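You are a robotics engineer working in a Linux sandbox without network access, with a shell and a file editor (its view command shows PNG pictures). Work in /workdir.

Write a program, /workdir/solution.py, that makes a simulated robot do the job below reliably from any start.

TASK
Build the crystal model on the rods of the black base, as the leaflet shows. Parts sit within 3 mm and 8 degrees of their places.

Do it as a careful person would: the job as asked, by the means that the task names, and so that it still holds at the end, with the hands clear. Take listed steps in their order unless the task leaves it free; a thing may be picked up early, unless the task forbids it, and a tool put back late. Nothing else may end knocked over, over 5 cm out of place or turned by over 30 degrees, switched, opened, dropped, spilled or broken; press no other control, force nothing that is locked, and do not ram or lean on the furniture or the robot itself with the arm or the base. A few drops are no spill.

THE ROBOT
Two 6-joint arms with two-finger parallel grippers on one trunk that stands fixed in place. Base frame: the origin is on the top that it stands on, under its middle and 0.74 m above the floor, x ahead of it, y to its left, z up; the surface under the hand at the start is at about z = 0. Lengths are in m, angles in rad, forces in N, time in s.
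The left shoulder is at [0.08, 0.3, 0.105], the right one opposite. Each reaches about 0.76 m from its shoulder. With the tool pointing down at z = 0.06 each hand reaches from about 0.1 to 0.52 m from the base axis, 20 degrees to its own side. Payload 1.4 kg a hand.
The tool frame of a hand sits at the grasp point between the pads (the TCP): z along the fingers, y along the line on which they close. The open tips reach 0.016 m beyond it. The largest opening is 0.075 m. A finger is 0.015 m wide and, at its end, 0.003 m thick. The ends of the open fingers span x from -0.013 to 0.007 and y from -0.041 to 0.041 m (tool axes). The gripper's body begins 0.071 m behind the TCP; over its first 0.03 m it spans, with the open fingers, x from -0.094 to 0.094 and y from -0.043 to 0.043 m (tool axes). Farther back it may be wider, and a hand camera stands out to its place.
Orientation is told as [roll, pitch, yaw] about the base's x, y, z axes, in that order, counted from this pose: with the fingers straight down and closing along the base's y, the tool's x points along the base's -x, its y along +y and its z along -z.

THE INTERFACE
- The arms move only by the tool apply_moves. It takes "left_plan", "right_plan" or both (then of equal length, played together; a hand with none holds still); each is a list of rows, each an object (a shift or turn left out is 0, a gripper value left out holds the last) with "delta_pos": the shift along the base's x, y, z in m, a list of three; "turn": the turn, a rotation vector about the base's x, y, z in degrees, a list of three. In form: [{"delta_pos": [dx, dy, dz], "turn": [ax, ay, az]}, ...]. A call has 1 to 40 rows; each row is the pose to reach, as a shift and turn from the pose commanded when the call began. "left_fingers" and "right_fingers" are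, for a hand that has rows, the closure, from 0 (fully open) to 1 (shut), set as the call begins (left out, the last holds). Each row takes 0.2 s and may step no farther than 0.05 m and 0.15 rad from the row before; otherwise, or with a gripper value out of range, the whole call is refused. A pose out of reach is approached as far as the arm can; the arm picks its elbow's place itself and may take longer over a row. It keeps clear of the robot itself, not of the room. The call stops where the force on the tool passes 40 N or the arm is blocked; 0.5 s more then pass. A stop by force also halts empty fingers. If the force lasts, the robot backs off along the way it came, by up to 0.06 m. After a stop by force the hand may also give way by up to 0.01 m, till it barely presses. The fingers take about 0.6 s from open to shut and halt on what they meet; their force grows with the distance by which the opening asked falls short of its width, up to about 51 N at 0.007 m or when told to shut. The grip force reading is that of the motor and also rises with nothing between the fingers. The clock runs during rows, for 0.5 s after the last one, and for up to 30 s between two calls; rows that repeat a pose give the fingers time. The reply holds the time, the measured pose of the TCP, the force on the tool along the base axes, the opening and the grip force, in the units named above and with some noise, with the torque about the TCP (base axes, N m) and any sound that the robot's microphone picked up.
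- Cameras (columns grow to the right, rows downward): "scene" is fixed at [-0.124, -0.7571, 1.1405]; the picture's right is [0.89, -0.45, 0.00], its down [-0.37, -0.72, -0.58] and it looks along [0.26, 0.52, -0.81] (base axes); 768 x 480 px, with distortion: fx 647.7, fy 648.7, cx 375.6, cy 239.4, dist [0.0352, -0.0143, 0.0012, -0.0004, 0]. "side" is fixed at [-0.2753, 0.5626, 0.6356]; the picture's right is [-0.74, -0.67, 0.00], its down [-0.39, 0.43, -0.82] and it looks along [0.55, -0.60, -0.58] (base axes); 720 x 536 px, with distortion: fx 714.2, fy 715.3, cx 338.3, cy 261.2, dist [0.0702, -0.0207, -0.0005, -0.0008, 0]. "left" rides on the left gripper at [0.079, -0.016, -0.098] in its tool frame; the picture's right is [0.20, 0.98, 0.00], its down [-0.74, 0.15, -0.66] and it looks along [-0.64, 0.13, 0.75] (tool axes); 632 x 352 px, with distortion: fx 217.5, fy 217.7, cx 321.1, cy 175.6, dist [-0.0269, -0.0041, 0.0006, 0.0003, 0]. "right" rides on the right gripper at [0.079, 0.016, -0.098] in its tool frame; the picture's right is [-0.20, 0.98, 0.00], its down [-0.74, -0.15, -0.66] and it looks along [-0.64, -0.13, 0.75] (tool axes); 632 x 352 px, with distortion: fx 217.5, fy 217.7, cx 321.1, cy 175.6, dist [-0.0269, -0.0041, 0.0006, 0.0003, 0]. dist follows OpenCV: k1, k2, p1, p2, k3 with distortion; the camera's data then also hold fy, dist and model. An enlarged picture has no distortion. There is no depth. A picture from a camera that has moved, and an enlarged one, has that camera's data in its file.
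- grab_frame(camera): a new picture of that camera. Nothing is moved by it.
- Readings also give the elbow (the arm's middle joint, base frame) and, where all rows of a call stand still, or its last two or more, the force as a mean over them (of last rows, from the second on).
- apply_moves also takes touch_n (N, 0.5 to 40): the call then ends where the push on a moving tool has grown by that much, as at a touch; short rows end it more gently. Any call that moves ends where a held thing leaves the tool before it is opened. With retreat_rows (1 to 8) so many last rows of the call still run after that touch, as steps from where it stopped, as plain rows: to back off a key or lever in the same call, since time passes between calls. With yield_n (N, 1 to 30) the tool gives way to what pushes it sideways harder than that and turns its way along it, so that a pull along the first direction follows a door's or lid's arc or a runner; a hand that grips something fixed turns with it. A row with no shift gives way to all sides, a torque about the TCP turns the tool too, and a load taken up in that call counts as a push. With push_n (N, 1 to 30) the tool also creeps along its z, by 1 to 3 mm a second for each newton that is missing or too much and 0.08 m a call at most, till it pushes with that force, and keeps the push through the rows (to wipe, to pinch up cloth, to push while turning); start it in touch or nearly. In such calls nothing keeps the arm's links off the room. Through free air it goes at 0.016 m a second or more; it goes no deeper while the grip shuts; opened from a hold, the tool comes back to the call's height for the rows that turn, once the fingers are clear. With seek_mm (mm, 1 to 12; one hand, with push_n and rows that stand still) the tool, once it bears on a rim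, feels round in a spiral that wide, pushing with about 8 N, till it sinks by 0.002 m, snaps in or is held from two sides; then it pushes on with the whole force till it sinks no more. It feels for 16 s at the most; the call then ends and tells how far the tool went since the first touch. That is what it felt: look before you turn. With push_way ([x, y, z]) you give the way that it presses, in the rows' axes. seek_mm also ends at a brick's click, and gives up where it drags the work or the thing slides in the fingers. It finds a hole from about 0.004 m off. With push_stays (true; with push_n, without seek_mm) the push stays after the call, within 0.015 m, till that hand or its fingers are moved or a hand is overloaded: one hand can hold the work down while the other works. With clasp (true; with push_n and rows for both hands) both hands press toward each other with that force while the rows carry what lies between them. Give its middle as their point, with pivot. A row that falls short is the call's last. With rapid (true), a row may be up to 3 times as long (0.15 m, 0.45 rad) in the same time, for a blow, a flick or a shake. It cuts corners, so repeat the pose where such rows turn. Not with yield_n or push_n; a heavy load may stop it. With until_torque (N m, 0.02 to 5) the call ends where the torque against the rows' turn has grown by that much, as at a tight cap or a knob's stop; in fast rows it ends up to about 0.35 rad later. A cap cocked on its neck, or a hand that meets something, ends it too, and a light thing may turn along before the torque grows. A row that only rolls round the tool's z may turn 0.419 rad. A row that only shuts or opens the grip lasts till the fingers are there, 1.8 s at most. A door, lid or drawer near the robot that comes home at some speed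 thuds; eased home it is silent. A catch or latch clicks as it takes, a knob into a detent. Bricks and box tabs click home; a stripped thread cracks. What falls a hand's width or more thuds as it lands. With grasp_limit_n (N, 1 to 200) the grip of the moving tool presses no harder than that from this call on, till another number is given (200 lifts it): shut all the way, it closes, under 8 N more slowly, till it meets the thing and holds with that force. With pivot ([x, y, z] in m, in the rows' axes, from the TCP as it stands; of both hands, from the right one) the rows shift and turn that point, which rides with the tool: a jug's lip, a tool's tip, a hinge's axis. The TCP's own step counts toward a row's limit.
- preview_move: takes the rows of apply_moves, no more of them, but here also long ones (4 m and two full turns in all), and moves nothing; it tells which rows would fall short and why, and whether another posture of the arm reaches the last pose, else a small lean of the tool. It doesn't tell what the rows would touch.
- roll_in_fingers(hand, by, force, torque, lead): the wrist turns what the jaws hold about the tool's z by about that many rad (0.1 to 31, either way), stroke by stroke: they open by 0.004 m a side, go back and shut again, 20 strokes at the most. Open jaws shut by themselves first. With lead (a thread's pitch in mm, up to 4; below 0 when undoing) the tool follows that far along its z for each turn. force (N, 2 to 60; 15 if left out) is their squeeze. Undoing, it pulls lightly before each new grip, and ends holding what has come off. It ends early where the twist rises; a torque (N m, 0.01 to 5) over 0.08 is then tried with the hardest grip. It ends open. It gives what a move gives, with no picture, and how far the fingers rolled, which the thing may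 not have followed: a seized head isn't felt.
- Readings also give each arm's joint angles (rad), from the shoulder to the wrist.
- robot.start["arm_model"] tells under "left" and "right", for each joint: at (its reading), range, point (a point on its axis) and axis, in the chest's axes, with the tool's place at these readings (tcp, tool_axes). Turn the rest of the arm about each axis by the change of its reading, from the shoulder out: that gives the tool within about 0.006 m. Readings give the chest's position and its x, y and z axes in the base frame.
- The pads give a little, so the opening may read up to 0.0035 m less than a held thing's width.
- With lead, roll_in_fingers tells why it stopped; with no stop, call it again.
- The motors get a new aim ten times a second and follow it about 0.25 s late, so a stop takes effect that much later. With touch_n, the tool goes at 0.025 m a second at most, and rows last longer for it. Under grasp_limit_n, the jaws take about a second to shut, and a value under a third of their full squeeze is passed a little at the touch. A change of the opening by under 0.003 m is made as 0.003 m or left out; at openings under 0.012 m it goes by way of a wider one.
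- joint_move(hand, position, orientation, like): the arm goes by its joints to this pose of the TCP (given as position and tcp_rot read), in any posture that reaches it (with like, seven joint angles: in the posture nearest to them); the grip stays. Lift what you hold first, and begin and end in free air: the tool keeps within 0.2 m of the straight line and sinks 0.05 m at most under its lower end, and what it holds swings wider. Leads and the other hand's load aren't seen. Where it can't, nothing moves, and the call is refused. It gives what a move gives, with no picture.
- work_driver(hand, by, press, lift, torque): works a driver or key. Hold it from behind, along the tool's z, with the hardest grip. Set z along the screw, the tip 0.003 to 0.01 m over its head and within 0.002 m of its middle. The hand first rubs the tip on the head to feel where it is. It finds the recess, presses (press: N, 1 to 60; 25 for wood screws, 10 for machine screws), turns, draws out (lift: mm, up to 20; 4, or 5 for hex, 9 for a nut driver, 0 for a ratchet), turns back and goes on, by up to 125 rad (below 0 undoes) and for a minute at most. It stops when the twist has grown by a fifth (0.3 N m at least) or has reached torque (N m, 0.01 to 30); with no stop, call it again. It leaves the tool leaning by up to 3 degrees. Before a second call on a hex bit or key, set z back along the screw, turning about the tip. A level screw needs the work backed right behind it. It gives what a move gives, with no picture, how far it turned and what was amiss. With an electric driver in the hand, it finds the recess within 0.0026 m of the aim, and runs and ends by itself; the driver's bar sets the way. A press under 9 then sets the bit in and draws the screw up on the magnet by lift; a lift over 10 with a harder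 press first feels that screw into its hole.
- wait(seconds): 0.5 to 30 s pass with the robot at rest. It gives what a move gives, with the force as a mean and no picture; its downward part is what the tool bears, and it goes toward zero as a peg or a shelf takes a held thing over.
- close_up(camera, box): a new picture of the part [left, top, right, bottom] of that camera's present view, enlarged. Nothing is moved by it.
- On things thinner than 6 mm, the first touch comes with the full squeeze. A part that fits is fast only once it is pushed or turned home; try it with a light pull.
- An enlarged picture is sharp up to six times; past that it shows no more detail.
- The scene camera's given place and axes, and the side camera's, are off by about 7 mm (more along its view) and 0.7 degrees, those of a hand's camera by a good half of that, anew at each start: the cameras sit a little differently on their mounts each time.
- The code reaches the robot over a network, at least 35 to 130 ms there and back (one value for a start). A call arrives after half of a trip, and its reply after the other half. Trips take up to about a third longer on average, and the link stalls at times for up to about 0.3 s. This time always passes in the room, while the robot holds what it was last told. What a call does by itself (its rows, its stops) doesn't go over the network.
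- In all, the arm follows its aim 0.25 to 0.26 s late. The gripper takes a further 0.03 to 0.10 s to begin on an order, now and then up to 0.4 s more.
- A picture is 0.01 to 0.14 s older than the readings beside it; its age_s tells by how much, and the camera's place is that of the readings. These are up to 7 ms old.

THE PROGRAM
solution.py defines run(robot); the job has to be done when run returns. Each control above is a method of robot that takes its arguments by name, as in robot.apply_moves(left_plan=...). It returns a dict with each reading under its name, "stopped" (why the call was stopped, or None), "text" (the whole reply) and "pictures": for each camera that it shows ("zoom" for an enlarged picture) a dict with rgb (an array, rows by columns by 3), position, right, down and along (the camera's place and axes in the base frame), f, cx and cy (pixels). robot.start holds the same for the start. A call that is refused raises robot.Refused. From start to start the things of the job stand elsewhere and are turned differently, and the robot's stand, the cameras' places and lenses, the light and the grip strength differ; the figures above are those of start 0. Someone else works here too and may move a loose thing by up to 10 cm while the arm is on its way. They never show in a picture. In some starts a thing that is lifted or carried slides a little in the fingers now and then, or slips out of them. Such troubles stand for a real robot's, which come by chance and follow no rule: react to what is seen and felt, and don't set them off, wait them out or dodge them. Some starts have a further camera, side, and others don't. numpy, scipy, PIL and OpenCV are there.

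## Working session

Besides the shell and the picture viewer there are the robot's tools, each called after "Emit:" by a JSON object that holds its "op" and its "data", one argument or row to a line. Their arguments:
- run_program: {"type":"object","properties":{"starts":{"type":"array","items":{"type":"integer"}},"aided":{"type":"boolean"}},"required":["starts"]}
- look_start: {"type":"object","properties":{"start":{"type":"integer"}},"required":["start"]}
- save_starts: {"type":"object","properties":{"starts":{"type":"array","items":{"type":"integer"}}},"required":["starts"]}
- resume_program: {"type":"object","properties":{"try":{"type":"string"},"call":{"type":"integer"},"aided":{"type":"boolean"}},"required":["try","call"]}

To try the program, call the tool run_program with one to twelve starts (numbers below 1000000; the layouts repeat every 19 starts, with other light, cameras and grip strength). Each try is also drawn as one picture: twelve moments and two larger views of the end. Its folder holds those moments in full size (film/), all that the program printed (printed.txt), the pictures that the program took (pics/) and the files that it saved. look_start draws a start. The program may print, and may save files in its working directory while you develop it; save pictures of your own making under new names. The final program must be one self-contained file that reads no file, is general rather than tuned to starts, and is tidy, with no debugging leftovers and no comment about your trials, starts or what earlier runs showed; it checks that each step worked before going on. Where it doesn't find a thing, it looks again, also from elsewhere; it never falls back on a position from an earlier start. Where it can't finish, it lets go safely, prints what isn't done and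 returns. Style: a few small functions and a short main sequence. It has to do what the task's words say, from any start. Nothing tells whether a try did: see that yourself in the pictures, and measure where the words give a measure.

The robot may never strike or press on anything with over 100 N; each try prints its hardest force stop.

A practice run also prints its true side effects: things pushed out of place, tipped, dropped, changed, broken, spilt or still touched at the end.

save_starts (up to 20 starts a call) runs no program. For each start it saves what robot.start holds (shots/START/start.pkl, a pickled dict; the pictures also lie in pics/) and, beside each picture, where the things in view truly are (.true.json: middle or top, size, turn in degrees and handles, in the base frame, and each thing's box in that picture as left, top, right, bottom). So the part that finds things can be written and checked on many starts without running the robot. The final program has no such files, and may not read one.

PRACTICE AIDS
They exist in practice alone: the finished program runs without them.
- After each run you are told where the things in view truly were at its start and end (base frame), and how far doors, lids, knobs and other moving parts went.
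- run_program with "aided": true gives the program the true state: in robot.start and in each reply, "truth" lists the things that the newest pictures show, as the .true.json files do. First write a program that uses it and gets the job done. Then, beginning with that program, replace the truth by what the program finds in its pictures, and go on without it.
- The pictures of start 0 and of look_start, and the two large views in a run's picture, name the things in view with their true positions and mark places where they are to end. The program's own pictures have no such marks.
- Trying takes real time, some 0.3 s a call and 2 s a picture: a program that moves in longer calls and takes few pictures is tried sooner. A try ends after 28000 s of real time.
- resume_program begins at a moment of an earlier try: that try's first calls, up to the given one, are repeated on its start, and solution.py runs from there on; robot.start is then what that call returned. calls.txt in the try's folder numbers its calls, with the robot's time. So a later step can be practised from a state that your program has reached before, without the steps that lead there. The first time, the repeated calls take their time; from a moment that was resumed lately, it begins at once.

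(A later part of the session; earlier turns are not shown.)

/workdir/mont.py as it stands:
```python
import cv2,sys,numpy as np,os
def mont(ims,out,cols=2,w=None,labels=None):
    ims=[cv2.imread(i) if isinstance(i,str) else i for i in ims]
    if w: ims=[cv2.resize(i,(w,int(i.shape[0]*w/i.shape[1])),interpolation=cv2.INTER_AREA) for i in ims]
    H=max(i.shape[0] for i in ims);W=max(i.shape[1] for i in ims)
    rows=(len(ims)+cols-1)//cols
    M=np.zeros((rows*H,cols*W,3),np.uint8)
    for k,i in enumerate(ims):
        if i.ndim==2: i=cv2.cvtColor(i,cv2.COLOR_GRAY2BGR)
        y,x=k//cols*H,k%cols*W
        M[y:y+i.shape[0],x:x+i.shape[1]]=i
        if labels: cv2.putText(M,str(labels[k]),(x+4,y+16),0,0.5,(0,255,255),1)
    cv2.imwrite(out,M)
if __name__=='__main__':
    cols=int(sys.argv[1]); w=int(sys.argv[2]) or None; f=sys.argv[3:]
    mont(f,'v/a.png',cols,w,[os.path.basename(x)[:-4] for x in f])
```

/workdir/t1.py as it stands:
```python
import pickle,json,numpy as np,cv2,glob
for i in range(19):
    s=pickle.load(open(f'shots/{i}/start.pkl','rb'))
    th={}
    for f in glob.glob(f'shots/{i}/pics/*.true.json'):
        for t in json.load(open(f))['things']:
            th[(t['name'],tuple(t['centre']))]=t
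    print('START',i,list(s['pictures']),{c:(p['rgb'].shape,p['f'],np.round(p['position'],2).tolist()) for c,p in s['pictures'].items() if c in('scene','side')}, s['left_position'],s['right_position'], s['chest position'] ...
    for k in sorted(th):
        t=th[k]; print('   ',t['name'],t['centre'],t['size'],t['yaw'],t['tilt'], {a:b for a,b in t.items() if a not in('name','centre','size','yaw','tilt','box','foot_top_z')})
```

```bash
cd /workdir && python3 t1.py | cut -c1-200 | sed -n 150,340p | sed 's/\[0.036, 0.034, 0.033\]//; s/{}//; s/green ball/G/; s/white spacer/W/; s/\[0.013, 0.013, 0.057\]//' | awk '/START/{printf "\n%s %s: ", $1,$2; next}{gsub(/ +/," "); printf "%s;", $0}'; echo; cat e3.py; python3 - <<'E'
import json,glob
print(open(glob.glob('shots/0/pics/*scene.true.json')[0]).read()[:1500])
E
```

```text
 W [0.44, -0.3, 0.04] -90.0 0 ; W [0.44, -0.24, 0.04] -90.0 0 ; W [0.447, 0.122, 0.04] -93.0 0 ; W [0.45, 0.182, 0.04] -93.0 0 ;
START 9:  G [0.185, 0.239, 0.017] 160.0 0 ; G [0.261, 0.133, 0.017] -83.0 0 ; G [0.333, -0.226, 0.029] -66.0 0 ; G [0.374, -0.435, 0.017] 55.0 0 ; G [0.448, -0.209, 0.017] -53.0 0 ; G [0.455, 0.18, 0.017] 88.0 0 ; G [0.459, -0.3, 0.017] -19.0 0 ; G [0.486, 0.27, 0.017] -8.0 0 ; model base [0.378, -0.043, 0.067] [0.15, 0.15, 0.133] -99.0 0 ; orange spacer [0.298, 0.252, 0.035] [0.013, 0.013, 0.047] 116.0 0 ; peg board [0.348, -0.275, 0.012] [0.24, 0.13, 0.024] -90.0 0 ; purple ball [0.245, 0.049, 0.015] [0.033, 0.031, 0.03] 98.0 0 ; W [0.383, -0.305, 0.04] -90.0 0 ; W [0.383, -0.245, 0.04] -90.0 0 ; W [0.39, 0.13, 0.04] -90.0 0 ; W [0.39, 0.19, 0.04] -90.0 0 ;
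START 10:  G [0.289, 0.387, 0.017] 118.0 0 ; G [0.301, -0.084, 0.017] 88.0 0 ; G [0.315, -0.334, 0.017] 1.0 0 ; G [0.361, 0.207, 0.029] 151.0 0 ; G [0.488, -0.29, 0.017] 89.0 0 ; G [0.495, 0.238, 0.017] -88.0 83 ; G [0.51, -0.201, 0.017] -14.0 0 ; G [0.514, 0.345, 0.018] -123.0 152 ; model base [0.364, 0.078, 0.067] [0.15, 0.15, 0.133] -96.0 0 ; orange spacer [0.405, 0.495, 0.023] [0.013, 0.013, 0.047] -32.0 0 ; peg board [0.398, 0.327, 0.012] [0.24, 0.13, 0.024] -88.0 0 ; purple ball [0.372, -0.014, 0.016] [0.033, 0.031, 0.03] -141.0 97 ; W [0.434, 0.298, 0.04] -88.0 0 ; W [0.436, 0.238, 0.04] -88.0 0 ; W [0.44, -0.2, 0.04] -90.0 0 ; W [0.44, -0.14, 0.04] -90.0 0 ;
START 11:  G [0.184, 0.13, 0.017] 47.0 0 ; G [0.287, -0.031, 0.017] -33.0 0 ; G [0.288, -0.241, 0.017] -139.0 0 ; G [0.326, 0.383, 0.017] 174.0 0 ; G [0.355, 0.125, 0.029] -48.0 0 ; G [0.367, -0.235, 0.029] 159.0 0 ; G [0.385, 0.312, 0.029] -22.0 0 ; G [0.535, -0.304, 0.017] 114.0 0 ; model base [0.412, -0.032, 0.067] [0.15, 0.15, 0.133] -85.0 0 ; orange spacer [0.508, 0.142, 0.023] [0.013, 0.013, 0.047] 13.0 0 ; peg board [0.367, -0.284, 0.012] [0.24, 0.13, 0.024] -98.0 0 ; purple ball [0.439, -0.178, 0.027] [0.033, 0.031, 0.03] -56.0 0 ; W [0.398, -0.318, 0.04] -98.0 0 ; W [0.4, 0.106, 0.04] -92.0 0 ; W [0.402, 0.166, 0.04] -92.0 0 ; W [0.406, -0.259, 0.04] -98.0 0 ;
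START 12:  G [0.224, 0.209, 0.017] 154.0 0 ; G [0.235, -0.36, 0.017] -178.0 0 ; G [0.25, -0.077, 0.017] 35.0 0 ; G [0.27, 0.346, 0.017] -112.0 0 ; G [0.273, 0.422, 0.017] -168.0 0 ; G [0.435, -0.277, 0.029] 133.0 0 ; G [0.456, 0.061, 0.017] 157.0 0 ; G [0.485, 0.313, 0.017] -35.0 0 ; model base [0.311, 0.056, 0.067] [0.15, 0.15, 0.133] -179.0 0 ; orange spacer [0.487, 0.265, 0.023] [0.013, 0.013, 0.047] -87.0 0 ; peg board [0.362, 0.308, 0.012] [0.24, 0.13, 0.024] -87.0 0 ; purple ball [0.448, -0.034, 0.016] [0.033, 0.031, 0.03] -14.0 89 ; W [0.399, 0.279, 0.04] -87.0 0 ; W [0.401, 0.219, 0.04] -87.0 0 ; W [0.421, -0.231, 0.04] -93.0 0 ; W [0.425, -0.171, 0.04] -93.0 0 ;
START 13:  G [0.275, 0.259, 0.017] 124.0 0 ; G [0.288, -0.078, 0.017] -55.0 0 ; G [0.29, 0.124, 0.017] -14.0 0 ; G [0.299, -0.197, 0.017] 80.0 0 ; G [0.405, -0.459, 0.029] -59.0 0 ; G [0.441, 0.228, 0.029] 178.0 0 ; G [0.508, -0.34, 0.017] 35.0 0 ; G [0.513, 0.195, 0.017] 5.0 0 ; model base [0.421, -0.09, 0.067] [0.15, 0.15, 0.133] -91.0 0 ; orange spacer [0.46, 0.033, 0.023] [0.013, 0.013, 0.047] 63.0 0 ; peg board [0.384, -0.364, 0.012] [0.24, 0.13, 0.024] -94.0 0 ; purple ball [0.375, -0.313, 0.027] [0.033, 0.031, 0.03] -103.0 0 ; W [0.416, -0.397, 0.04] -94.0 0 ; W [0.421, -0.337, 0.04] -94.0 0 ; W [0.448, 0.112, 0.04] -99.0 0 ; W [0.458, 0.171, 0.04] -99.0 0 ;
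START 14:  G [0.238, 0.412, 0.017] 54.0 0 ; G [0.242, 0.011, 0.017] 12.0 0 ; G [0.245, 0.284, 0.017] 104.0 0 ; G [0.285, -0.285, 0.017] 151.0 0 ; G [0.343, -0.213, 0.029] 102.0 0 ; G [0.412, 0.504, 0.017] -115.0 0 ; G [0.435, 0.088, 0.017] 134.0 0 ; G [0.441, 0.172, 0.017] -18.0 0 ; model base [0.303, 0.138, 0.067] [0.15, 0.15, 0.133] 8.0 0 ; orange spacer [0.461, 0.436, 0.023] [0.013, 0.013, 0.047] 148.0 0 ; peg board [0.367, 0.363, 0.012] [0.24, 0.13, 0.024] -88.0 0 ; purple ball [0.371, 0.023, 0.015] [0.033, 0.031, 0.03] -103.0 0 ; W [0.39, -0.15, 0.04] -90.0 0 ; W [0.39, -0.09, 0.04] -90.0 0 ; W [0.403, 0.334, 0.04] -88.0 0 ; W [0.405, 0.274, 0.04] -88.0 0 ;
START 15:  G [0.291, 0.07, 0.017] 121.0 0 ; G [0.296, 0.315, 0.017] 31.0 126 ; G [0.3, 0.233, 0.017] 0.0 0 ; G [0.317, 0.406, 0.017] -171.0 0 ; G [0.341, -0.324, 0.017] -98.0 0 ; G [0.401, -0.34, 0.017] 103.0 0 ; G [0.401, -0.072, 0.029] -170.0 0 ; G [0.507, 0.316, 0.017] -16.0 0 ; model base [0.43, 0.054, 0.067] [0.15, 0.15, 0.133] -98.0 0 ; orange spacer [0.465, 0.389, 0.035] [0.013, 0.013, 0.047] 6.0 0 ; peg board [0.405, 0.32, 0.012] [0.24, 0.13, 0.024] -90.0 0 ; purple ball [0.288, -0.061, 0.015] [0.033, 0.031, 0.03] -127.0 0 ; W [0.44, -0.2, 0.04] -90.0 0 ; W [0.44, -0.14, 0.04] -90.0 0 ; W [0.44, 0.23, 0.04] -90.0 0 ; W [0.44, 0.29, 0.04] -90.0 0 ;
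START 16:  G [0.292, 0.499, 0.017] 27.0 0 ; G [0.299, 0.417, 0.017] 78.0 0 ; G [0.316, -0.111, 0.017] 176.0 0 ; G [0.373, 0.55, 0.017] 153.0 0 ; G [0.395, -0.235, 0.029] -124.0 0 ; G [0.445, 0.458, 0.029] -146.0 0 ; G [0.493, -0.002, 0.017] -69.0 0 ; G [0.499, -0.202, 0.017] 41.0 0 ; model base [0.291, 0.109, 0.067] [0.15, 0.15, 0.133] 2.0 0 ; orange spacer [0.421, 0.312, 0.035] [0.013, 0.013, 0.047] -136.0 0 ; peg board [0.431, 0.376, 0.012] [0.24, 0.13, 0.024] -86.0 0 ; purple ball [0.487, 0.191, 0.015] [0.033, 0.031, 0.03] -158.0 0 ; W [0.44, -0.15, 0.04] -90.0 0 ; W [0.44, -0.09, 0.04] -90.0 0 ; W [0.468, 0.348, 0.04] -86.0 0 ; W [0.472, 0.288, 0.04] -86.0 0 ;
START 17:  G [0.211, 0.429, 0.017] -3.0 68 ; G [0.236, 0.317, 0.017] -19.0 0 ; G [0.245, 0.197, 0.017] 104.0 0 ; G [0.259, -0.344, 0.017] -83.0 0 ; G [0.344, -0.179, 0.029] 104.0 0 ; G [0.361, 0.427, 0.017] 176.0 0 ; G [0.378, -0.083, 0.017] -30.0 0 ; G [0.389, -0.381, 0.017] 19.0 0 ; model base [0.33, 0.058, 0.067] [0.15, 0.15, 0.133] 89.0 0 ; orange spacer [0.462, 0.306, 0.023] [0.013, 0.013, 0.047] -62.0 0 ; peg board [0.355, 0.27, 0.012] [0.24, 0.13, 0.024] -90.0 0 ; purple ball [0.269, -0.063, 0.015] [0.033, 0.031, 0.03] -173.0 0 ; W [0.39, -0.25, 0.04] -90.0 0 ; W [0.39, -0.19, 0.04] -90.0 0 ; W [0.39, 0.18, 0.04] -90.0 0 ; W [0.39, 0.24, 0.04] -90.0 0 ;
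START 18:  G [0.202, -0.305, 0.017] -154.0 111 ; G [0.238, -0.32, 0.017] -49.0 180 ; G [0.28, 0.27, 0.017] 58.0 0 ; G [0.363, 0.113, 0.029] 25.0 0 ; G [0.41, -0.387, 0.029] 122.0 0 ; G [0.435, 0.307, 0.029] 98.0 0 ; G [0.459, -0.271, 0.017] -56.0 0 ; G [0.51, 0.297, 0.017] 111.0 0 ; model base [0.368, -0.031, 0.067] [0.15, 0.15, 0.133] 12.0 0 ; orange spacer [0.418, 0.395, 0.023] [0.013, 0.013, 0.047] 78.0 0 ; peg board [0.367, -0.274, 0.012] [0.24, 0.13, 0.024] -88.0 0 ; purple ball [0.302, -0.185, 0.027] [0.033, 0.031, 0.03] 141.0 0 ; W [0.401, -0.243, 0.04] -88.0 0 ; W [0.403, -0.303, 0.04] -88.0 0 ; W [0.427, 0.128, 0.04] -94.0 0 ; W [0.431, 0.188, 0.04] -94.0 0 ;
def run(robot):
    b=Bot(robot); rng=np.random.default_rng(1)
    for h in SIDE:
        p,R=pose(b.r,h); b.line(h,np.array([p[0]-0.08,p[1],0.2]),aim(0,0.3))
    h='right'; sc=robot.start['pictures']['scene']
    for ax,sg,fing in ((1,1,0),(1,-1,0),(0,-1,0),(0,1,0),(0,1,1),(2,1,0),(2,1,1)):
        best=None
        for k in range(6000):
            p=np.array([rng.uniform(0.0,0.4),rng.uniform(-0.62,-0.35),rng.uniform(0.2,0.35)])
            d=sc['position']-p; d/=np.linalg.norm(d); e=np.cross(d,rng.normal(size=3)); e/=np.linalg.norm(e); M=np.zeros((3,3))
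            M[:,ax]=sg*d; M[:,(ax+1)%3]=e; M[:,(ax+2)%3]=np.cross(sg*d,e); q=ik(h,p,M); u=proj(sc,p-0.09*M[:,2])
            if not ok(q,0.05) or abs(q[0])>1.6 or (p-0.2*M[:,2])[2]<0.14 or not(120<u[0]<650 and 100<u[1]<380): continue
            c=np.abs(q-ik(h,*pose(b.r,h))).sum()+2*q[0]
            if best is None or c<best[0]: best=(c,q,u,p)
        if best is None: print('none',ax,sg); continue
        try: b.goq(h,best[1],right_fingers=fing)
        except robot.Refused as e: print(e); continue
        w=sc['f']*0.15/np.linalg.norm(sc['position']-best[3]); u=best[2]
        b.pic('scene',[*np.maximum(u-w,0),*(u+w)],tag=(ax,sg,fing))
    b.save()
{"time_s": 0.0, "things": [{"name": "model base", "centre": [0.305, -0.042, 0.067], "size": [0.15, 0.15, 0.133], "yaw": -86.0, "tilt": 0, "foot_top_z": [0.0, 0.133], "box": [357, 169, 444, 267]}, {"name": "green ball", "centre": [0.402, 0.246, 0.017], "size": [0.036, 0.034, 0.033], "yaw": -105.0, "tilt": 0, "foot_top_z": [0.0, 0.033], "box": [375, 121, 389, 135]}, {"name": "green ball", "centre": [0.2, 0.155, 0.029], "size": [0.036, 0.034, 0.033], "yaw": -145.0, "tilt": 0, "foot_top_z": [0.012, 0.045], "box": [313, 171, 330, 187]}, {"name": "white spacer", "centre": [0.297, 0.098, 0.04], "size": [0.013, 0.013, 0.057], "yaw": -88.0, "tilt": 0, "foot_top_z": [0.012, 0.069], "box": [368, 167, 375, 189]}, {"name": "green ball", "centre": [0.171, -0.004, 0.017], "size": [0.036, 0.034, 0.033], "yaw": 170.0, "tilt": 0, "foot_top_z": [0.0, 0.033], "box": [332, 230, 349, 247]}, {"name": "green ball", "centre": [0.261, 0.383, 0.017], "size": [0.036, 0.034, 0.033], "yaw": -167.0, "tilt": 0, "foot_top_z": [0.0, 0.033], "box": [299, 104, 313, 119]}, {"name": "white spacer", "centre": [0.295, 0.158, 0.04], "size": [0.013, 0.013, 0.057], "yaw":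 -88.0, "tilt": 0, "foot_top_z": [0.012, 0.069], "box": [356, 149, 362, 171]}, {"name": "green ball", "centre": [0.244, -0.237, 0.029], "size": [0.036, 0.034, 0.033], "yaw": 56.0, "tilt": 0, "foot_top_z": [0.012, 0.045], "box": [416, 298, 434, 316]}, {"name": "green ball", "centre": [0.175, -0.095, 0.017], "size": [0.036, 0.034, 0.033], "yaw": 71.0, "
```

View /workdir/start0/pics/000_scene.png

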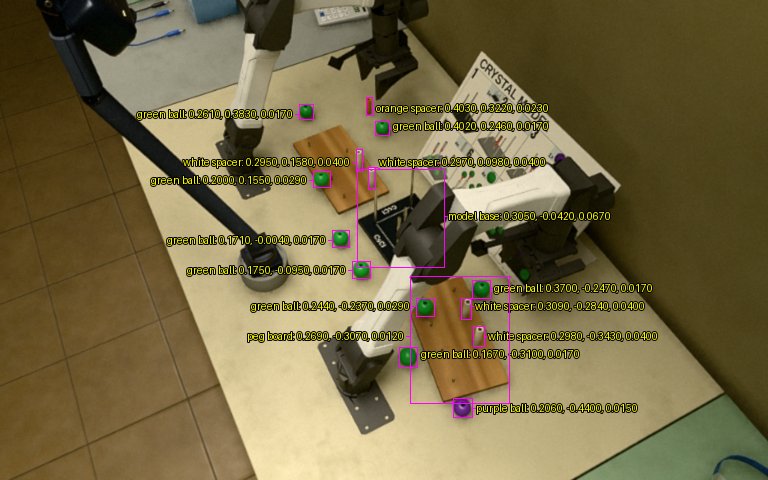

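```bash
cd /workdir && ls runs; ls runs/004_start24/pics | head -20; cat e2.py; python3 mont.py 2 632 start0/pics/000_left.png start0/pics/000_right.png $(ls runs/004_start24/pics/*.png | sed -n '5p;6p;9p;10p')
```

```text
002_start6
003_start6
004_start24
004_start32
005_start32
005_start40
006_start32
007_start24
000_left.json
000_left.png
000_right.json
000_right.png
000_scene.json
000_scene.png
000_side.json
000_side.png
007_left.json
007_left.png
008_zoom.json
008_zoom.png
011_left.json
011_left.png
012_zoom.json
012_zoom.png
014_left.json
014_left.png
015_zoom.json
015_zoom.png
def run(robot):
    b=Bot(robot); rng=np.random.default_rng(1); out=[]
    for h in SIDE:
        p,R=pose(b.r,h); b.line(h,np.array([p[0]-0.08,p[1],0.2]),aim(0,0.3))
    P0={}
    for h,r in (('left',0.47),('right',0.36)):
        az=0.5*SIDE[h]; p=np.array([0.06+r*np.cos(az),0.3*SIDE[h]+r*np.sin(az),0.16]); R=aim(az-0.3*SIDE[h],0.6)
        b.r=robot.joint_move(hand=h,position=p.tolist(),orientation=Rot.from_matrix(R@DOWN).as_euler('xyz').tolist()); P0[h]=(p,R,az)
    cmd=np.zeros(3); f=open('out.txt','w')
    def mv(d,n=1,tag='',hold=0,**k):
        nonlocal cmd
        d=np.array(d)/1000; rows=[{'delta_pos':(d*(i+1)/n).tolist()} for i in range(n)]; rows+=[rows[-1]]*hold
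        b.r=robot.apply_moves(left_plan=rows,right_plan=rows,**k); cmd=cmd+d
        print(tag,(cmd*1000).round(1),*[((pose(b.r,h)[0]-P0[h][0]-cmd)*1000).round(1) for h in SIDE],b.r['left_ft_force'],b.r['time_s'],b.r['stopped'] or '',file=f)
    for k in range(3): mv([0,0,15],1,'up'); mv([0,0,-15],1,'dn')
    for k in range(2): mv([0,0,15],1,'up'); mv([0,0,-15],5,'dnslow')
    mv([0,0,15],1,'up')
    for k in range(14): mv([0,0,-2],1,'step')
    for k in range(3): mv([0,0,0],1,'still',hold=4)
    for k in range(8): mv([0.7,0,0],1,'x')
    for k in range(8): mv([0,0.7,0],1,'y')
    for k in range(3): mv([0,0,15],1,'up'); mv([0,0,-15],3,'touch',touch_n=5)
```

View /workdir/v/a.png

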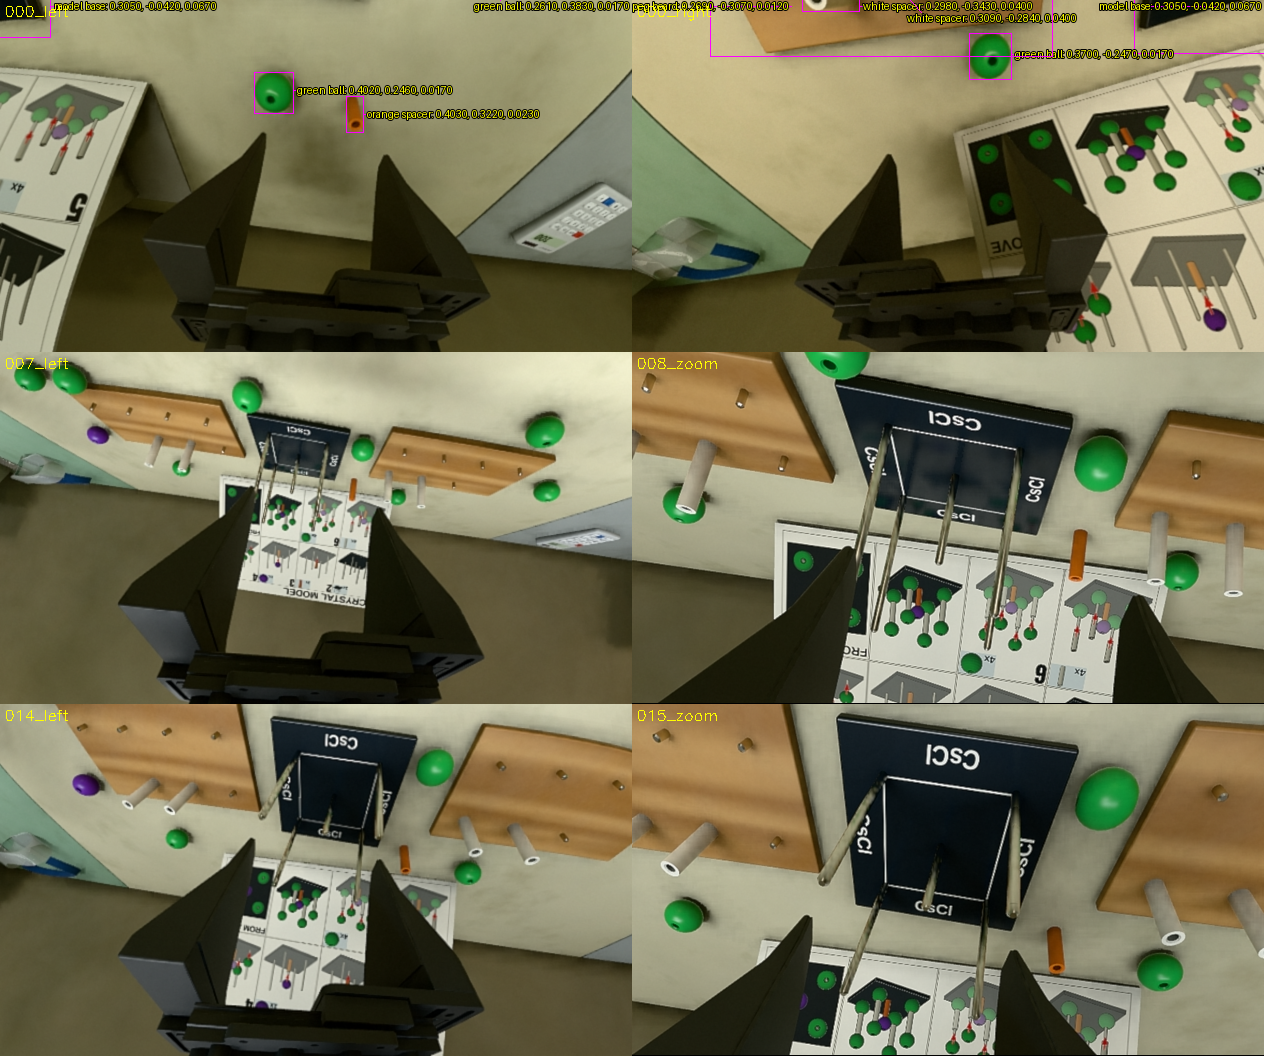

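```bash
cd /workdir && cat t7.py; echo ------; cat t9.py; echo -----; cat e1.py; echo; cat runs/006_start32/out.txt 2>/dev/null | cut -c1-120 | head -70
```

```text
from vis0 import *
D=pickle.load(open('cal2.pkl','rb'))
def chain(h,q):
    yaw,q2,q4,q5,sg,roll=q; phi=np.pi-q2-q4-q5; f=q2+q4-BETA
    return np.array([0,np.sin(q2),np.sin(f),np.sin(phi),np.sin(sg)*np.cos(phi)])
for run,c in (('004_start24',[0.4,0.022,0.012]),('004_start32',[0.421,-0.09,0.012])):
  c=np.array(c)
  for h in SIDE:
    O=[];prev=None
    for l,x,n,e in D[run]:
        if l['cam']!=h: continue
        v=View(l['pic']); p,R=pose(l['r'],h); q=ik(h,p,R)
        sg=np.sign(q-prev) if prev is not None else q*0; prev=q
        O.append((q,R.T@(v.p-p),R.T@v.R,v.p+x[:3],rot(x[3:])@v.R,sg))
    def res(z,mode):
        out=[]
        for q,mp,mR,tp,tR,sg in O:
            dq=z[:6].copy(); g=chain(h,q)
            if 's' in mode:
                t5=0.1*g[3]; t4=0.45*g[2]+t5; t2=0.7*g[1]+t4
                dq+=[0,z[16]*t2,z[17]*t4,-z[18]*g[3],z[19]*g[4],0]
            if 'b' in mode: dq+=z[20:26]*sg
            p,R=fk(h,q+dq); cp=p+R@(mp+z[6:9]); cR=R@rot(z[9:12])@mR
            B=rot([0,0,z[14]]); tp2=B@(tp-c)*(1+z[15])+c+[z[12],z[13],0]; tR2=B@tR
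            # error expressed at the base centre
            out.append(np.r_[(cR@tR2.T@(c+[z[12],z[13],0.05]-tp2)+cp-(c+[z[12],z[13],0.05]))*1000,np.degrees(rv(cR@tR2.T))*3])
        return np.r_[np.ravel(out),z[:6]/0.05,z[6:9]/0.004,z[9:12]/0.01,z[12:14]/0.0005,z[14]/0.005,z[15]/0.02,z[16:]/0.05]
    for mode in ('','s','sb'):
        s=least_squares(res,np.zeros(26),args=(mode,),loss='soft_l1'); r=s.fun[:len(O)*6].reshape(-1,6); z=s.x
        print(run,h,mode,'rms mm',r[:,:3].std(0).round(2),'deg',(r[:,3:].std(0)/3).round(2),'| dq',np.degrees(z[:6]).round(1),'mount',(z[6:9]*1000).round(1),np.degrees(z[9:12]).round(1),'sc',z[15].round(3),'sag',np.degrees(z[16:20]).round(1),'bl',np.degrees(z[20:]).round(2))
------
from vis0 import *
D=pickle.load(open('cal.pkl','rb'))
def measure(v,x,c,yaw):
    Rb=rot([0,0,yaw]); obs=[]
    P,T=square(0.045,np.linspace(-0.038,0.038,40)); Pw=P@Rb.T+c; Tw=T@Rb.T
    w=max(0.7,v.f*0.0005/np.linalg.norm(c-v.p)); g=cv2.GaussianBlur(v.grey,(0,0),w); rng=2
    u=v.px(Pw,x); t=v.px(Pw+Tw*1e-4,x)-u; n=t[:,::-1]*[1,-1]/np.linalg.norm(t,axis=1)[:,None]
    o=np.arange(-rng*w-3*w,rng*w+3*w+.01,w/4); pr=sample(g,u[:,None]+o[None,:,None]*n[:,None])
    r=np.minimum(pr[:,12:-12]-pr[:,:-24],pr[:,12:-12]-pr[:,24:]); k=r.argmax(1); i=np.arange(len(k))
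    good=(r[i,k]>8)&(k>0)&(k<r.shape[1]-1)&(u>3).all(1)&(u<np.array(g.shape[::-1])-4).all(1); k=k+12
    a,b,d=pr[i,k-3],pr[i,k],pr[i,k+3]; off=o[k]+0.75*w*np.clip(0.5*(a-d)/np.minimum(a-2*b+d,-1e-3),-1,1)
    L=(P[good],(u+off[:,None]*n)[good],n[good])
    img=cv2.GaussianBlur(v.rgb.astype(np.float32),(0,0),0.6); RO=[]
    for C,H in [(a,0.115) for a in square(0.045,np.array([0.045]))[0]]+[(np.zeros(3),0.065)]:
        for s in (-1,1):
            z=np.linspace(0.01,H,30); A=C@Rb.T+c+np.c_[0*z,0*z,z]; sd=np.cross([0,0,1],A[0]-v.p-x[:3]); sd/=np.linalg.norm(sd)
            u=v.px(A+s*0.003*sd,x); t=v.px(A+s*0.003*sd+[0,0,1e-4],x)-u; n=t[:,::-1]*[1,-1]/np.linalg.norm(t,axis=1)[:,None]
            o=np.arange(-3,3.01,0.25); pr=sample(img,u[:,None]+o[None,:,None]*n[:,None]); gr=np.linalg.norm(pr[:,4:]-pr[:,:-4],axis=2); k=gr.argmax(1); i=np.arange(len(k))
            good=(gr[i,k]>15)&(k>0)&(k<gr.shape[1]-1)&(u>3).all(1)&(u<np.array(g.shape[::-1])-4).all(1)
            RO.append((C,z[good],s*sd,(u+o[k+2][:,None]*n)[good],n[good]))
    return L,RO
for run,c,yaw in (('004_start24',[0.4,0.022,0.012],-94),('004_start32',[0.421,-0.09,0.012],-91)):
  c=np.array(c); yaw=np.radians(yaw); Rb=rot([0,0,yaw])
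  for h in SIDE:
    V=[]
    for l,x,n,e in D[run]:
        if l['cam']==h: v=View(l['pic']); V.append((v,x,*measure(v,x,c,yaw)))
    def res(v,x,L,RO,g):
        f0,c0=v.f,v.c; v.f=f0*(1+g[0]); v.c=c0+g[3:5]*f0/217.5
        out=[((v.px(L[0]*(1+g[1])@Rb.T+c,x)-L[1])*L[2]).sum(1)]
        for C,z,sd,u,n in RO: out.append(0.5*((v.px(C@Rb.T+c+np.c_[0*z,0*z,z]+sd*(0.003+g[2]*0.01),x)-u)*n).sum(1))
        v.f,v.c=f0,c0
        return np.concatenate(out)
    from scipy.sparse import lil_matrix
    N=[len(res(v,x,L,RO,np.zeros(5))) for v,x,L,RO in V]; S=lil_matrix((sum(N),6*len(V)+5)); a=0
    for i,n in enumerate(N): S[a:a+n,6*i:6*i+6]=1; a+=n
    S[:,-5:]=1
    F=lambda z:np.concatenate([res(v,z[6*i:6*i+6],L,RO,z[-5:]) for i,(v,x,L,RO) in enumerate(V)])
    from scipy.optimize._numdiff import approx_derivative
    z=np.r_[np.concatenate([a[1] for a in V]),np.zeros(5)]
    for it in range(15):
        r=F(z); J=approx_derivative(F,z,sparsity=S,abs_step=1e-6,method='2-point').toarray(); w=1/(1+(r/0.2)**2)
        z=z-np.linalg.solve(J.T@(J*w[:,None]),J.T@(w*r))
    print(run,h,'f',z[-5].round(4),'line half',(45*(1+z[-4])).round(2),'rod r',(3+z[-3]*10).round(2),'c',z[-2:].round(2),'med',np.median(abs(F(z))).round(3))
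    d=z[:-5].reshape(-1,6)-[a[1] for a in V]; print('  change',(d[:,:3]*1000).std(0).round(2),np.degrees(d[:,3:]).std(0).round(2))
    k=0
    for j,(l,x,n,e) in enumerate(D[run]):
        if l['cam']==h: D[run][j]=(l,z[6*k:6*k+6],n,e); k+=1
pickle.dump(D,open('cal2.pkl','wb'))
-----
def campose(h,p,R):
    s=SIDE[h]; return dict(position=p+R@[0.0787,-0.0162*s,-0.0981],along=R@[-0.6427,0.1333*s,0.7545],right=R@[0.2031*s,0.9792,0],down=R@[-0.7388,0.1532*s,-0.6563],f=217.5,cx=321,cy=175.6)
def run(robot):
    b=Bot(robot); rng=np.random.default_rng(1)
    base=np.array([t['centre'] for t in robot.start['truth'] if t['name']=='model base'][0]); base[2]=0.012
    for h in SIDE:
        p,R=pose(b.r,h); b.line(h,np.array([p[0]-0.08,p[1],0.2]),aim(0,0.3))
    park={h:ik(h,np.array([0.22,0.5*SIDE[h],0.22]),aim(0.9*SIDE[h],0.3)) for h in SIDE}
    for h in SIDE: b.goq(h,park[h])
    for h in SIDE:
        n=0; q0=park[h]
        while n<22:
            p=np.array([rng.uniform(0.15,0.42),base[1]+SIDE[h]*rng.uniform(-0.1,0.3),rng.uniform(0.17,0.27)])
            R=rot(rng.normal(size=3)*0.25)@aim(rng.uniform(-2,2),rng.uniform(-0.4,0.6)); q=ik(h,p,R)
            if not ok(q,0.08) or p[1]*SIDE[h]<-0.1: continue
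            c=campose(h,p,R); C=base+[[.07,.07,0],[.07,-.07,0],[-.07,.07,0],[-.07,-.07,0]]
            if ((C-c['position'])@c['along']).min()<0.1: continue
            u=proj(c,C)
            if u[:,0].min()<20 or u[:,0].max()>612 or u[:,1].min()<10 or u[:,1].max()>150: continue
            P=[fk(h,q0+(q-q0)*t) for t in np.linspace(0,1,12)]
            if min(min(a[2],campose(h,a,B)['position'][2]-0.02) for a,B in P)<0.165 or max(a[0] for a,B in P)>0.43: continue
            t=time.time(); b.goq(h,q); q0=q; n+=1
            p1,R1=pose(b.r,h); print(h,n,q.round(2),'err',((p1-p)*1000).round(1),np.degrees(rv(R1@R.T)).round(1),b.r['stopped'],round(time.time()-t,1))
            b.pic(h,tag='cal')
            u=proj(campose(h,p1,R1),np.vstack([C,base+0.65*(C-base)+[0,0,0.121]])); lo=np.maximum(u.min(0)-20,0);hi=np.minimum(u.max(0)+20,[632,352])
            b.pic(h,[*lo,*hi],tag='calz')
        b.goq(h,park[h])
    b.goq('right',ik('right',np.array([0.25,-0.13,0.25]),aim(0.9,0.7)))
    for az,t in ((0,0),(-0.6,0.0),(-1.2,0.2),(0.6,0.2),(-0.6,0.8)):
        p=np.array([0.3,0.08,0.2]);q=ik('left',p,aim(az,t))
        if not ok(q,0): continue
        b.goq('left',q); b.pic('right',tag='grip')
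        for c in ('scene','side'):
            u=proj(robot.start['pictures'][c],p+[0,0,0.08]); w=robot.start['pictures'][c]['f']*0.15/np.linalg.norm(robot.start['pictures'][c]['position']-p)
            b.pic(c,[*np.maximum(u-w,0),*(u+w)],tag='grip')
    b.save()

up [ 0.  0. 15.] [-2.2  1.9  3.1] [-2.7  0.5 -1.3] [-3.9, -2.4, -0.9] 5.5 
dn [0. 0. 0.] [-1.4  2.2  6.1] [-0.4 -0.8  5. ] [2.7, 1.2, 2.2] 6.3 
up [ 0.  0. 15.] [-2.1  2.3  2.1] [-2.1  1.  -1.7] [-4.4, -3.1, -2.5] 7.1 
dn [0. 0. 0.] [-1.1  2.4  2.1] [-0.7 -0.6  3.7] [1.2, 1.3, 1.8] 7.9 
up [ 0.  0. 15.] [-1.7  2.1  1.7] [-2.3  0.6 -3. ] [-3.1, -2.4, -1.9] 8.7 
dn [0. 0. 0.] [-1.6  2.2  1.6] [-0.6 -0.   1.6] [3.3, 2.2, 2.9] 9.4 
up [ 0.  0. 15.] [-2.   1.7  1.2] [-2.2  0.6 -3.4] [-2.4, -1.5, -2.5] 10.2 
dnslow [0. 0. 0.] [-1.5  1.7  0.9] [-1.  -0.2  2.3] [2.3, 2.3, 1.7] 11.8 
up [ 0.  0. 15.] [-2.   1.6 -0.2] [-1.7  0.1 -3.2] [-2.5, -2.1, -1.9] 12.6 
dnslow [0. 0. 0.] [-1.8  1.2 -1.1] [-0.6 -0.   1.8] [1.9, 2.2, 1.1] 14.2 
up [ 0.  0. 15.] [-1.6  1.2 -1.7] [-2.2  0.3 -2.5] [-1.9, -1.6, -1.5] 15.0 
step [ 0.  0. 13.] [-1.4  1.2  0.3] [-1.8  0.4 -0. ] [-3.3, -2.0, -2.0] 15.8 
step [ 0.  0. 11.] [-1.4  1.2  2.3] [-1.8  0.3  2. ] [-0.9, 0.8, -0.1] 16.6 
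step [0. 0. 9.] [-1.1  1.1  4.3] [-0.5  0.2  3.6] [-0.3, 1.0, 1.7] 17.4 
step [0. 0. 7.] [-1.9  0.6  1.7] [-0.5 -0.4  4.6] [1.4, 0.8, 1.6] 18.1 
step [0. 0. 5.] [-1.5  0.8  0.7] [-0.8 -0.3  3.1] [1.8, 1.5, 0.9] 18.9 
step [0. 0. 3.] [-1.4  0.9  0.4] [-0.3 -0.1  3.1] [1.9, 1.5, 1.8] 19.7 
step [0. 0. 1.] [-1.4  1.1  0.5] [ 0.1 -0.1  3.4] [1.2, 1.2, 1.3] 20.6 
step [ 0.  0. -1.] [-1.3  1.1  0.7] [ 0.2 -0.4  3.3] [1.5, 1.2, 0.8] 21.4 
step [ 0.  0. -3.] [-1.2  1.7  0.6] [-0.3  0.1  3.2] [1.4, 0.6, 0.6] 22.2 
step [ 0.  0. -5.] [-1.1  1.3  0.1] [-0.  -0.9  3.8] [2.2, 1.6, 1.8] 23.0 
step [ 0.  0. -7.] [-0.9  1.5 -0.3] [-0.3 -0.5  2.6] [2.4, 2.0, 1.6] 23.8 
step [ 0.  0. -9.] [-1.6  1.3 -1.9] [-0.3 -1.1  2.9] [2.3, 1.9, 0.8] 24.6 
step [  0.   0. -11.] [-1.8  1.6 -2.2] [-0.4 -1.   3.4] [2.7, 1.2, 1.0] 25.3 
step [  0.   0. -13.] [-1.5  2.  -1.7] [-0.4 -0.5  2.5] [1.6, 2.2, 1.2] 26.1 
still [  0.   0. -13.] [-1.5  2.  -1.7] [-0.5 -0.4  2.4] [2.3, 2.5, 1.1] 27.7 
still [  0.   0. -13.] [-1.6  2.  -1.7] [-0.5 -0.4  2.3] [2.2, 1.3, 0.8] 29.3 
still [  0.   0. -13.] [-1.6  1.9 -1.8] [-0.6 -0.4  2.2] [2.5, 2.0, 0.7] 30.9 
x [  0.7   0.  -13. ] [-2.   1.5 -1.8] [-1.  -0.4  2.2] [2.9, 1.7, 0.9] 31.7 
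x [  1.4   0.  -13. ] [-2.2  1.2 -1.8] [-1.5  0.3  2.2] [2.5, 0.5, 1.1] 32.5 
x [  2.1   0.  -13. ] [-2.4  1.5 -1.6] [-1.1 -0.1  2.6] [0.8, 0.3, 0.4] 33.2 
x [  2.8   0.  -13. ] [-3.   1.2 -1.5] [-1.8 -0.3  2.2] [-0.5, 0.9, -1.5] 34.0 
x [  3.5   0.  -13. ] [-3.2  0.5 -1.8] [-2.5 -0.2  2.2] [-4.0, -1.9, -2.1] 34.8 
x [  4.2   0.  -13. ] [-4.   0.6 -1.6] [-3.1 -0.1  0.8] [-1.5, 0.0, -1.0] 35.6 
x [  4.9   0.  -13. ] [-4.   0.8 -0.6] [-3.8 -0.1  0.8] [-3.2, -0.6, -2.1] 36.4 
x [  5.6   0.  -13. ] [-4.6  0.8 -0.6] [-4.  -0.3 -0. ] [-2.4, -2.5, -1.1] 37.2 
y [  5.6   0.7 -13. ] [-3.9  0.6  0.3] [-3.2  0.7 -0.2] [-4.2, -1.8, -2.1] 38.0 
y [  5.6   1.4 -13. ] [-3.9 -0.1  0.4] [-3.2 -0.  -0.2] [-2.3, -2.0, -1.9] 38.8 
y [  5.6   2.1 -13. ] [-3.9 -0.4  0.5] [-2.1  0.3 -0.1] [-4.0, -1.9, -1.9] 39.6 
y [  5.6   2.8 -13. ] [-3.8 -0.4  0.6] [-2.1 -0.4 -0. ] [-3.6, -2.4, -1.9] 40.3 
y [  5.6   3.5 -13. ] [-3.1 -0.7  0.8] [-1.5  0.1 -0.4] [-2.2, -2.0, -2.5] 41.1 
y [  5.6   4.2 -13. ] [-2.5 -0.8  0.3] [-1.4 -0.6 -0.4] [-2.7, -2.5, -2.0] 41.9 
y [  5.6   4.9 -13. ] [-1.6 -0.1  2.1] [-1.  -0.1 -0.1] [-1.6, -2.7, -1.3] 42.7 
y [  5.6   5.6 -13. ] [-1.2 -0.7  1.3] [-1.  -0.7 -0.1] [-5.0, -4.1, -3.7] 43.5 
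up [5.6 5.6 2. ] [-0.5 -0.4  1.8] [-2.3 -0.3 -4. ] [-4.2, -2.0, -2.2] 44.3 
touch [  5.6   5.6 -13. ] [-0.3 -1.7 16. ] [-1.5 -0.9  9.3] [-4.7, -3.5, -3.2] 45.5 stopped in row 3 (left hand): the fo
up [5.6 5.6 2. ] [-0.9 -1.6 18.7] [-1.  -0.7  9.9] [-5.8, -4.3, -4.3] 46.5 
touch [  5.6   5.6 -13. ] [-1.4 -2.1 32.2] [-2.   0.3 23. ] [-5.0, -2.3, -3.6] 47.6 stopped in row 3 (left hand): the fo
up [5.6 5.6 2. ] [-0.8 -1.7 36.6] [-0.8 -0.2 24.8] [-4.5, -2.9, -3.0] 48.4 
touch [  5.6   5.6 -13. ] [-0.9 -2.1 50.4] [-1.3  0.3 36.8] [-5.4, -3.9, -4.4] 49.6 stopped in row 3 (left hand): the fo
```

```bash
cd /workdir && python3 - <<'E'
import pickle,cv2
from mont import mont
ims=[];L=[]
for i in (1,2,3,4,5,6,7,8,9,10,11,12):
    s=pickle.load(open(f'shots/{i}/start.pkl','rb')); ims.append(s['pictures']['scene']['rgb'][...,::-1].copy()); L.append(i)
mont(ims,'v/a.png',3,560,L)
E
```

```text
(no output)
```

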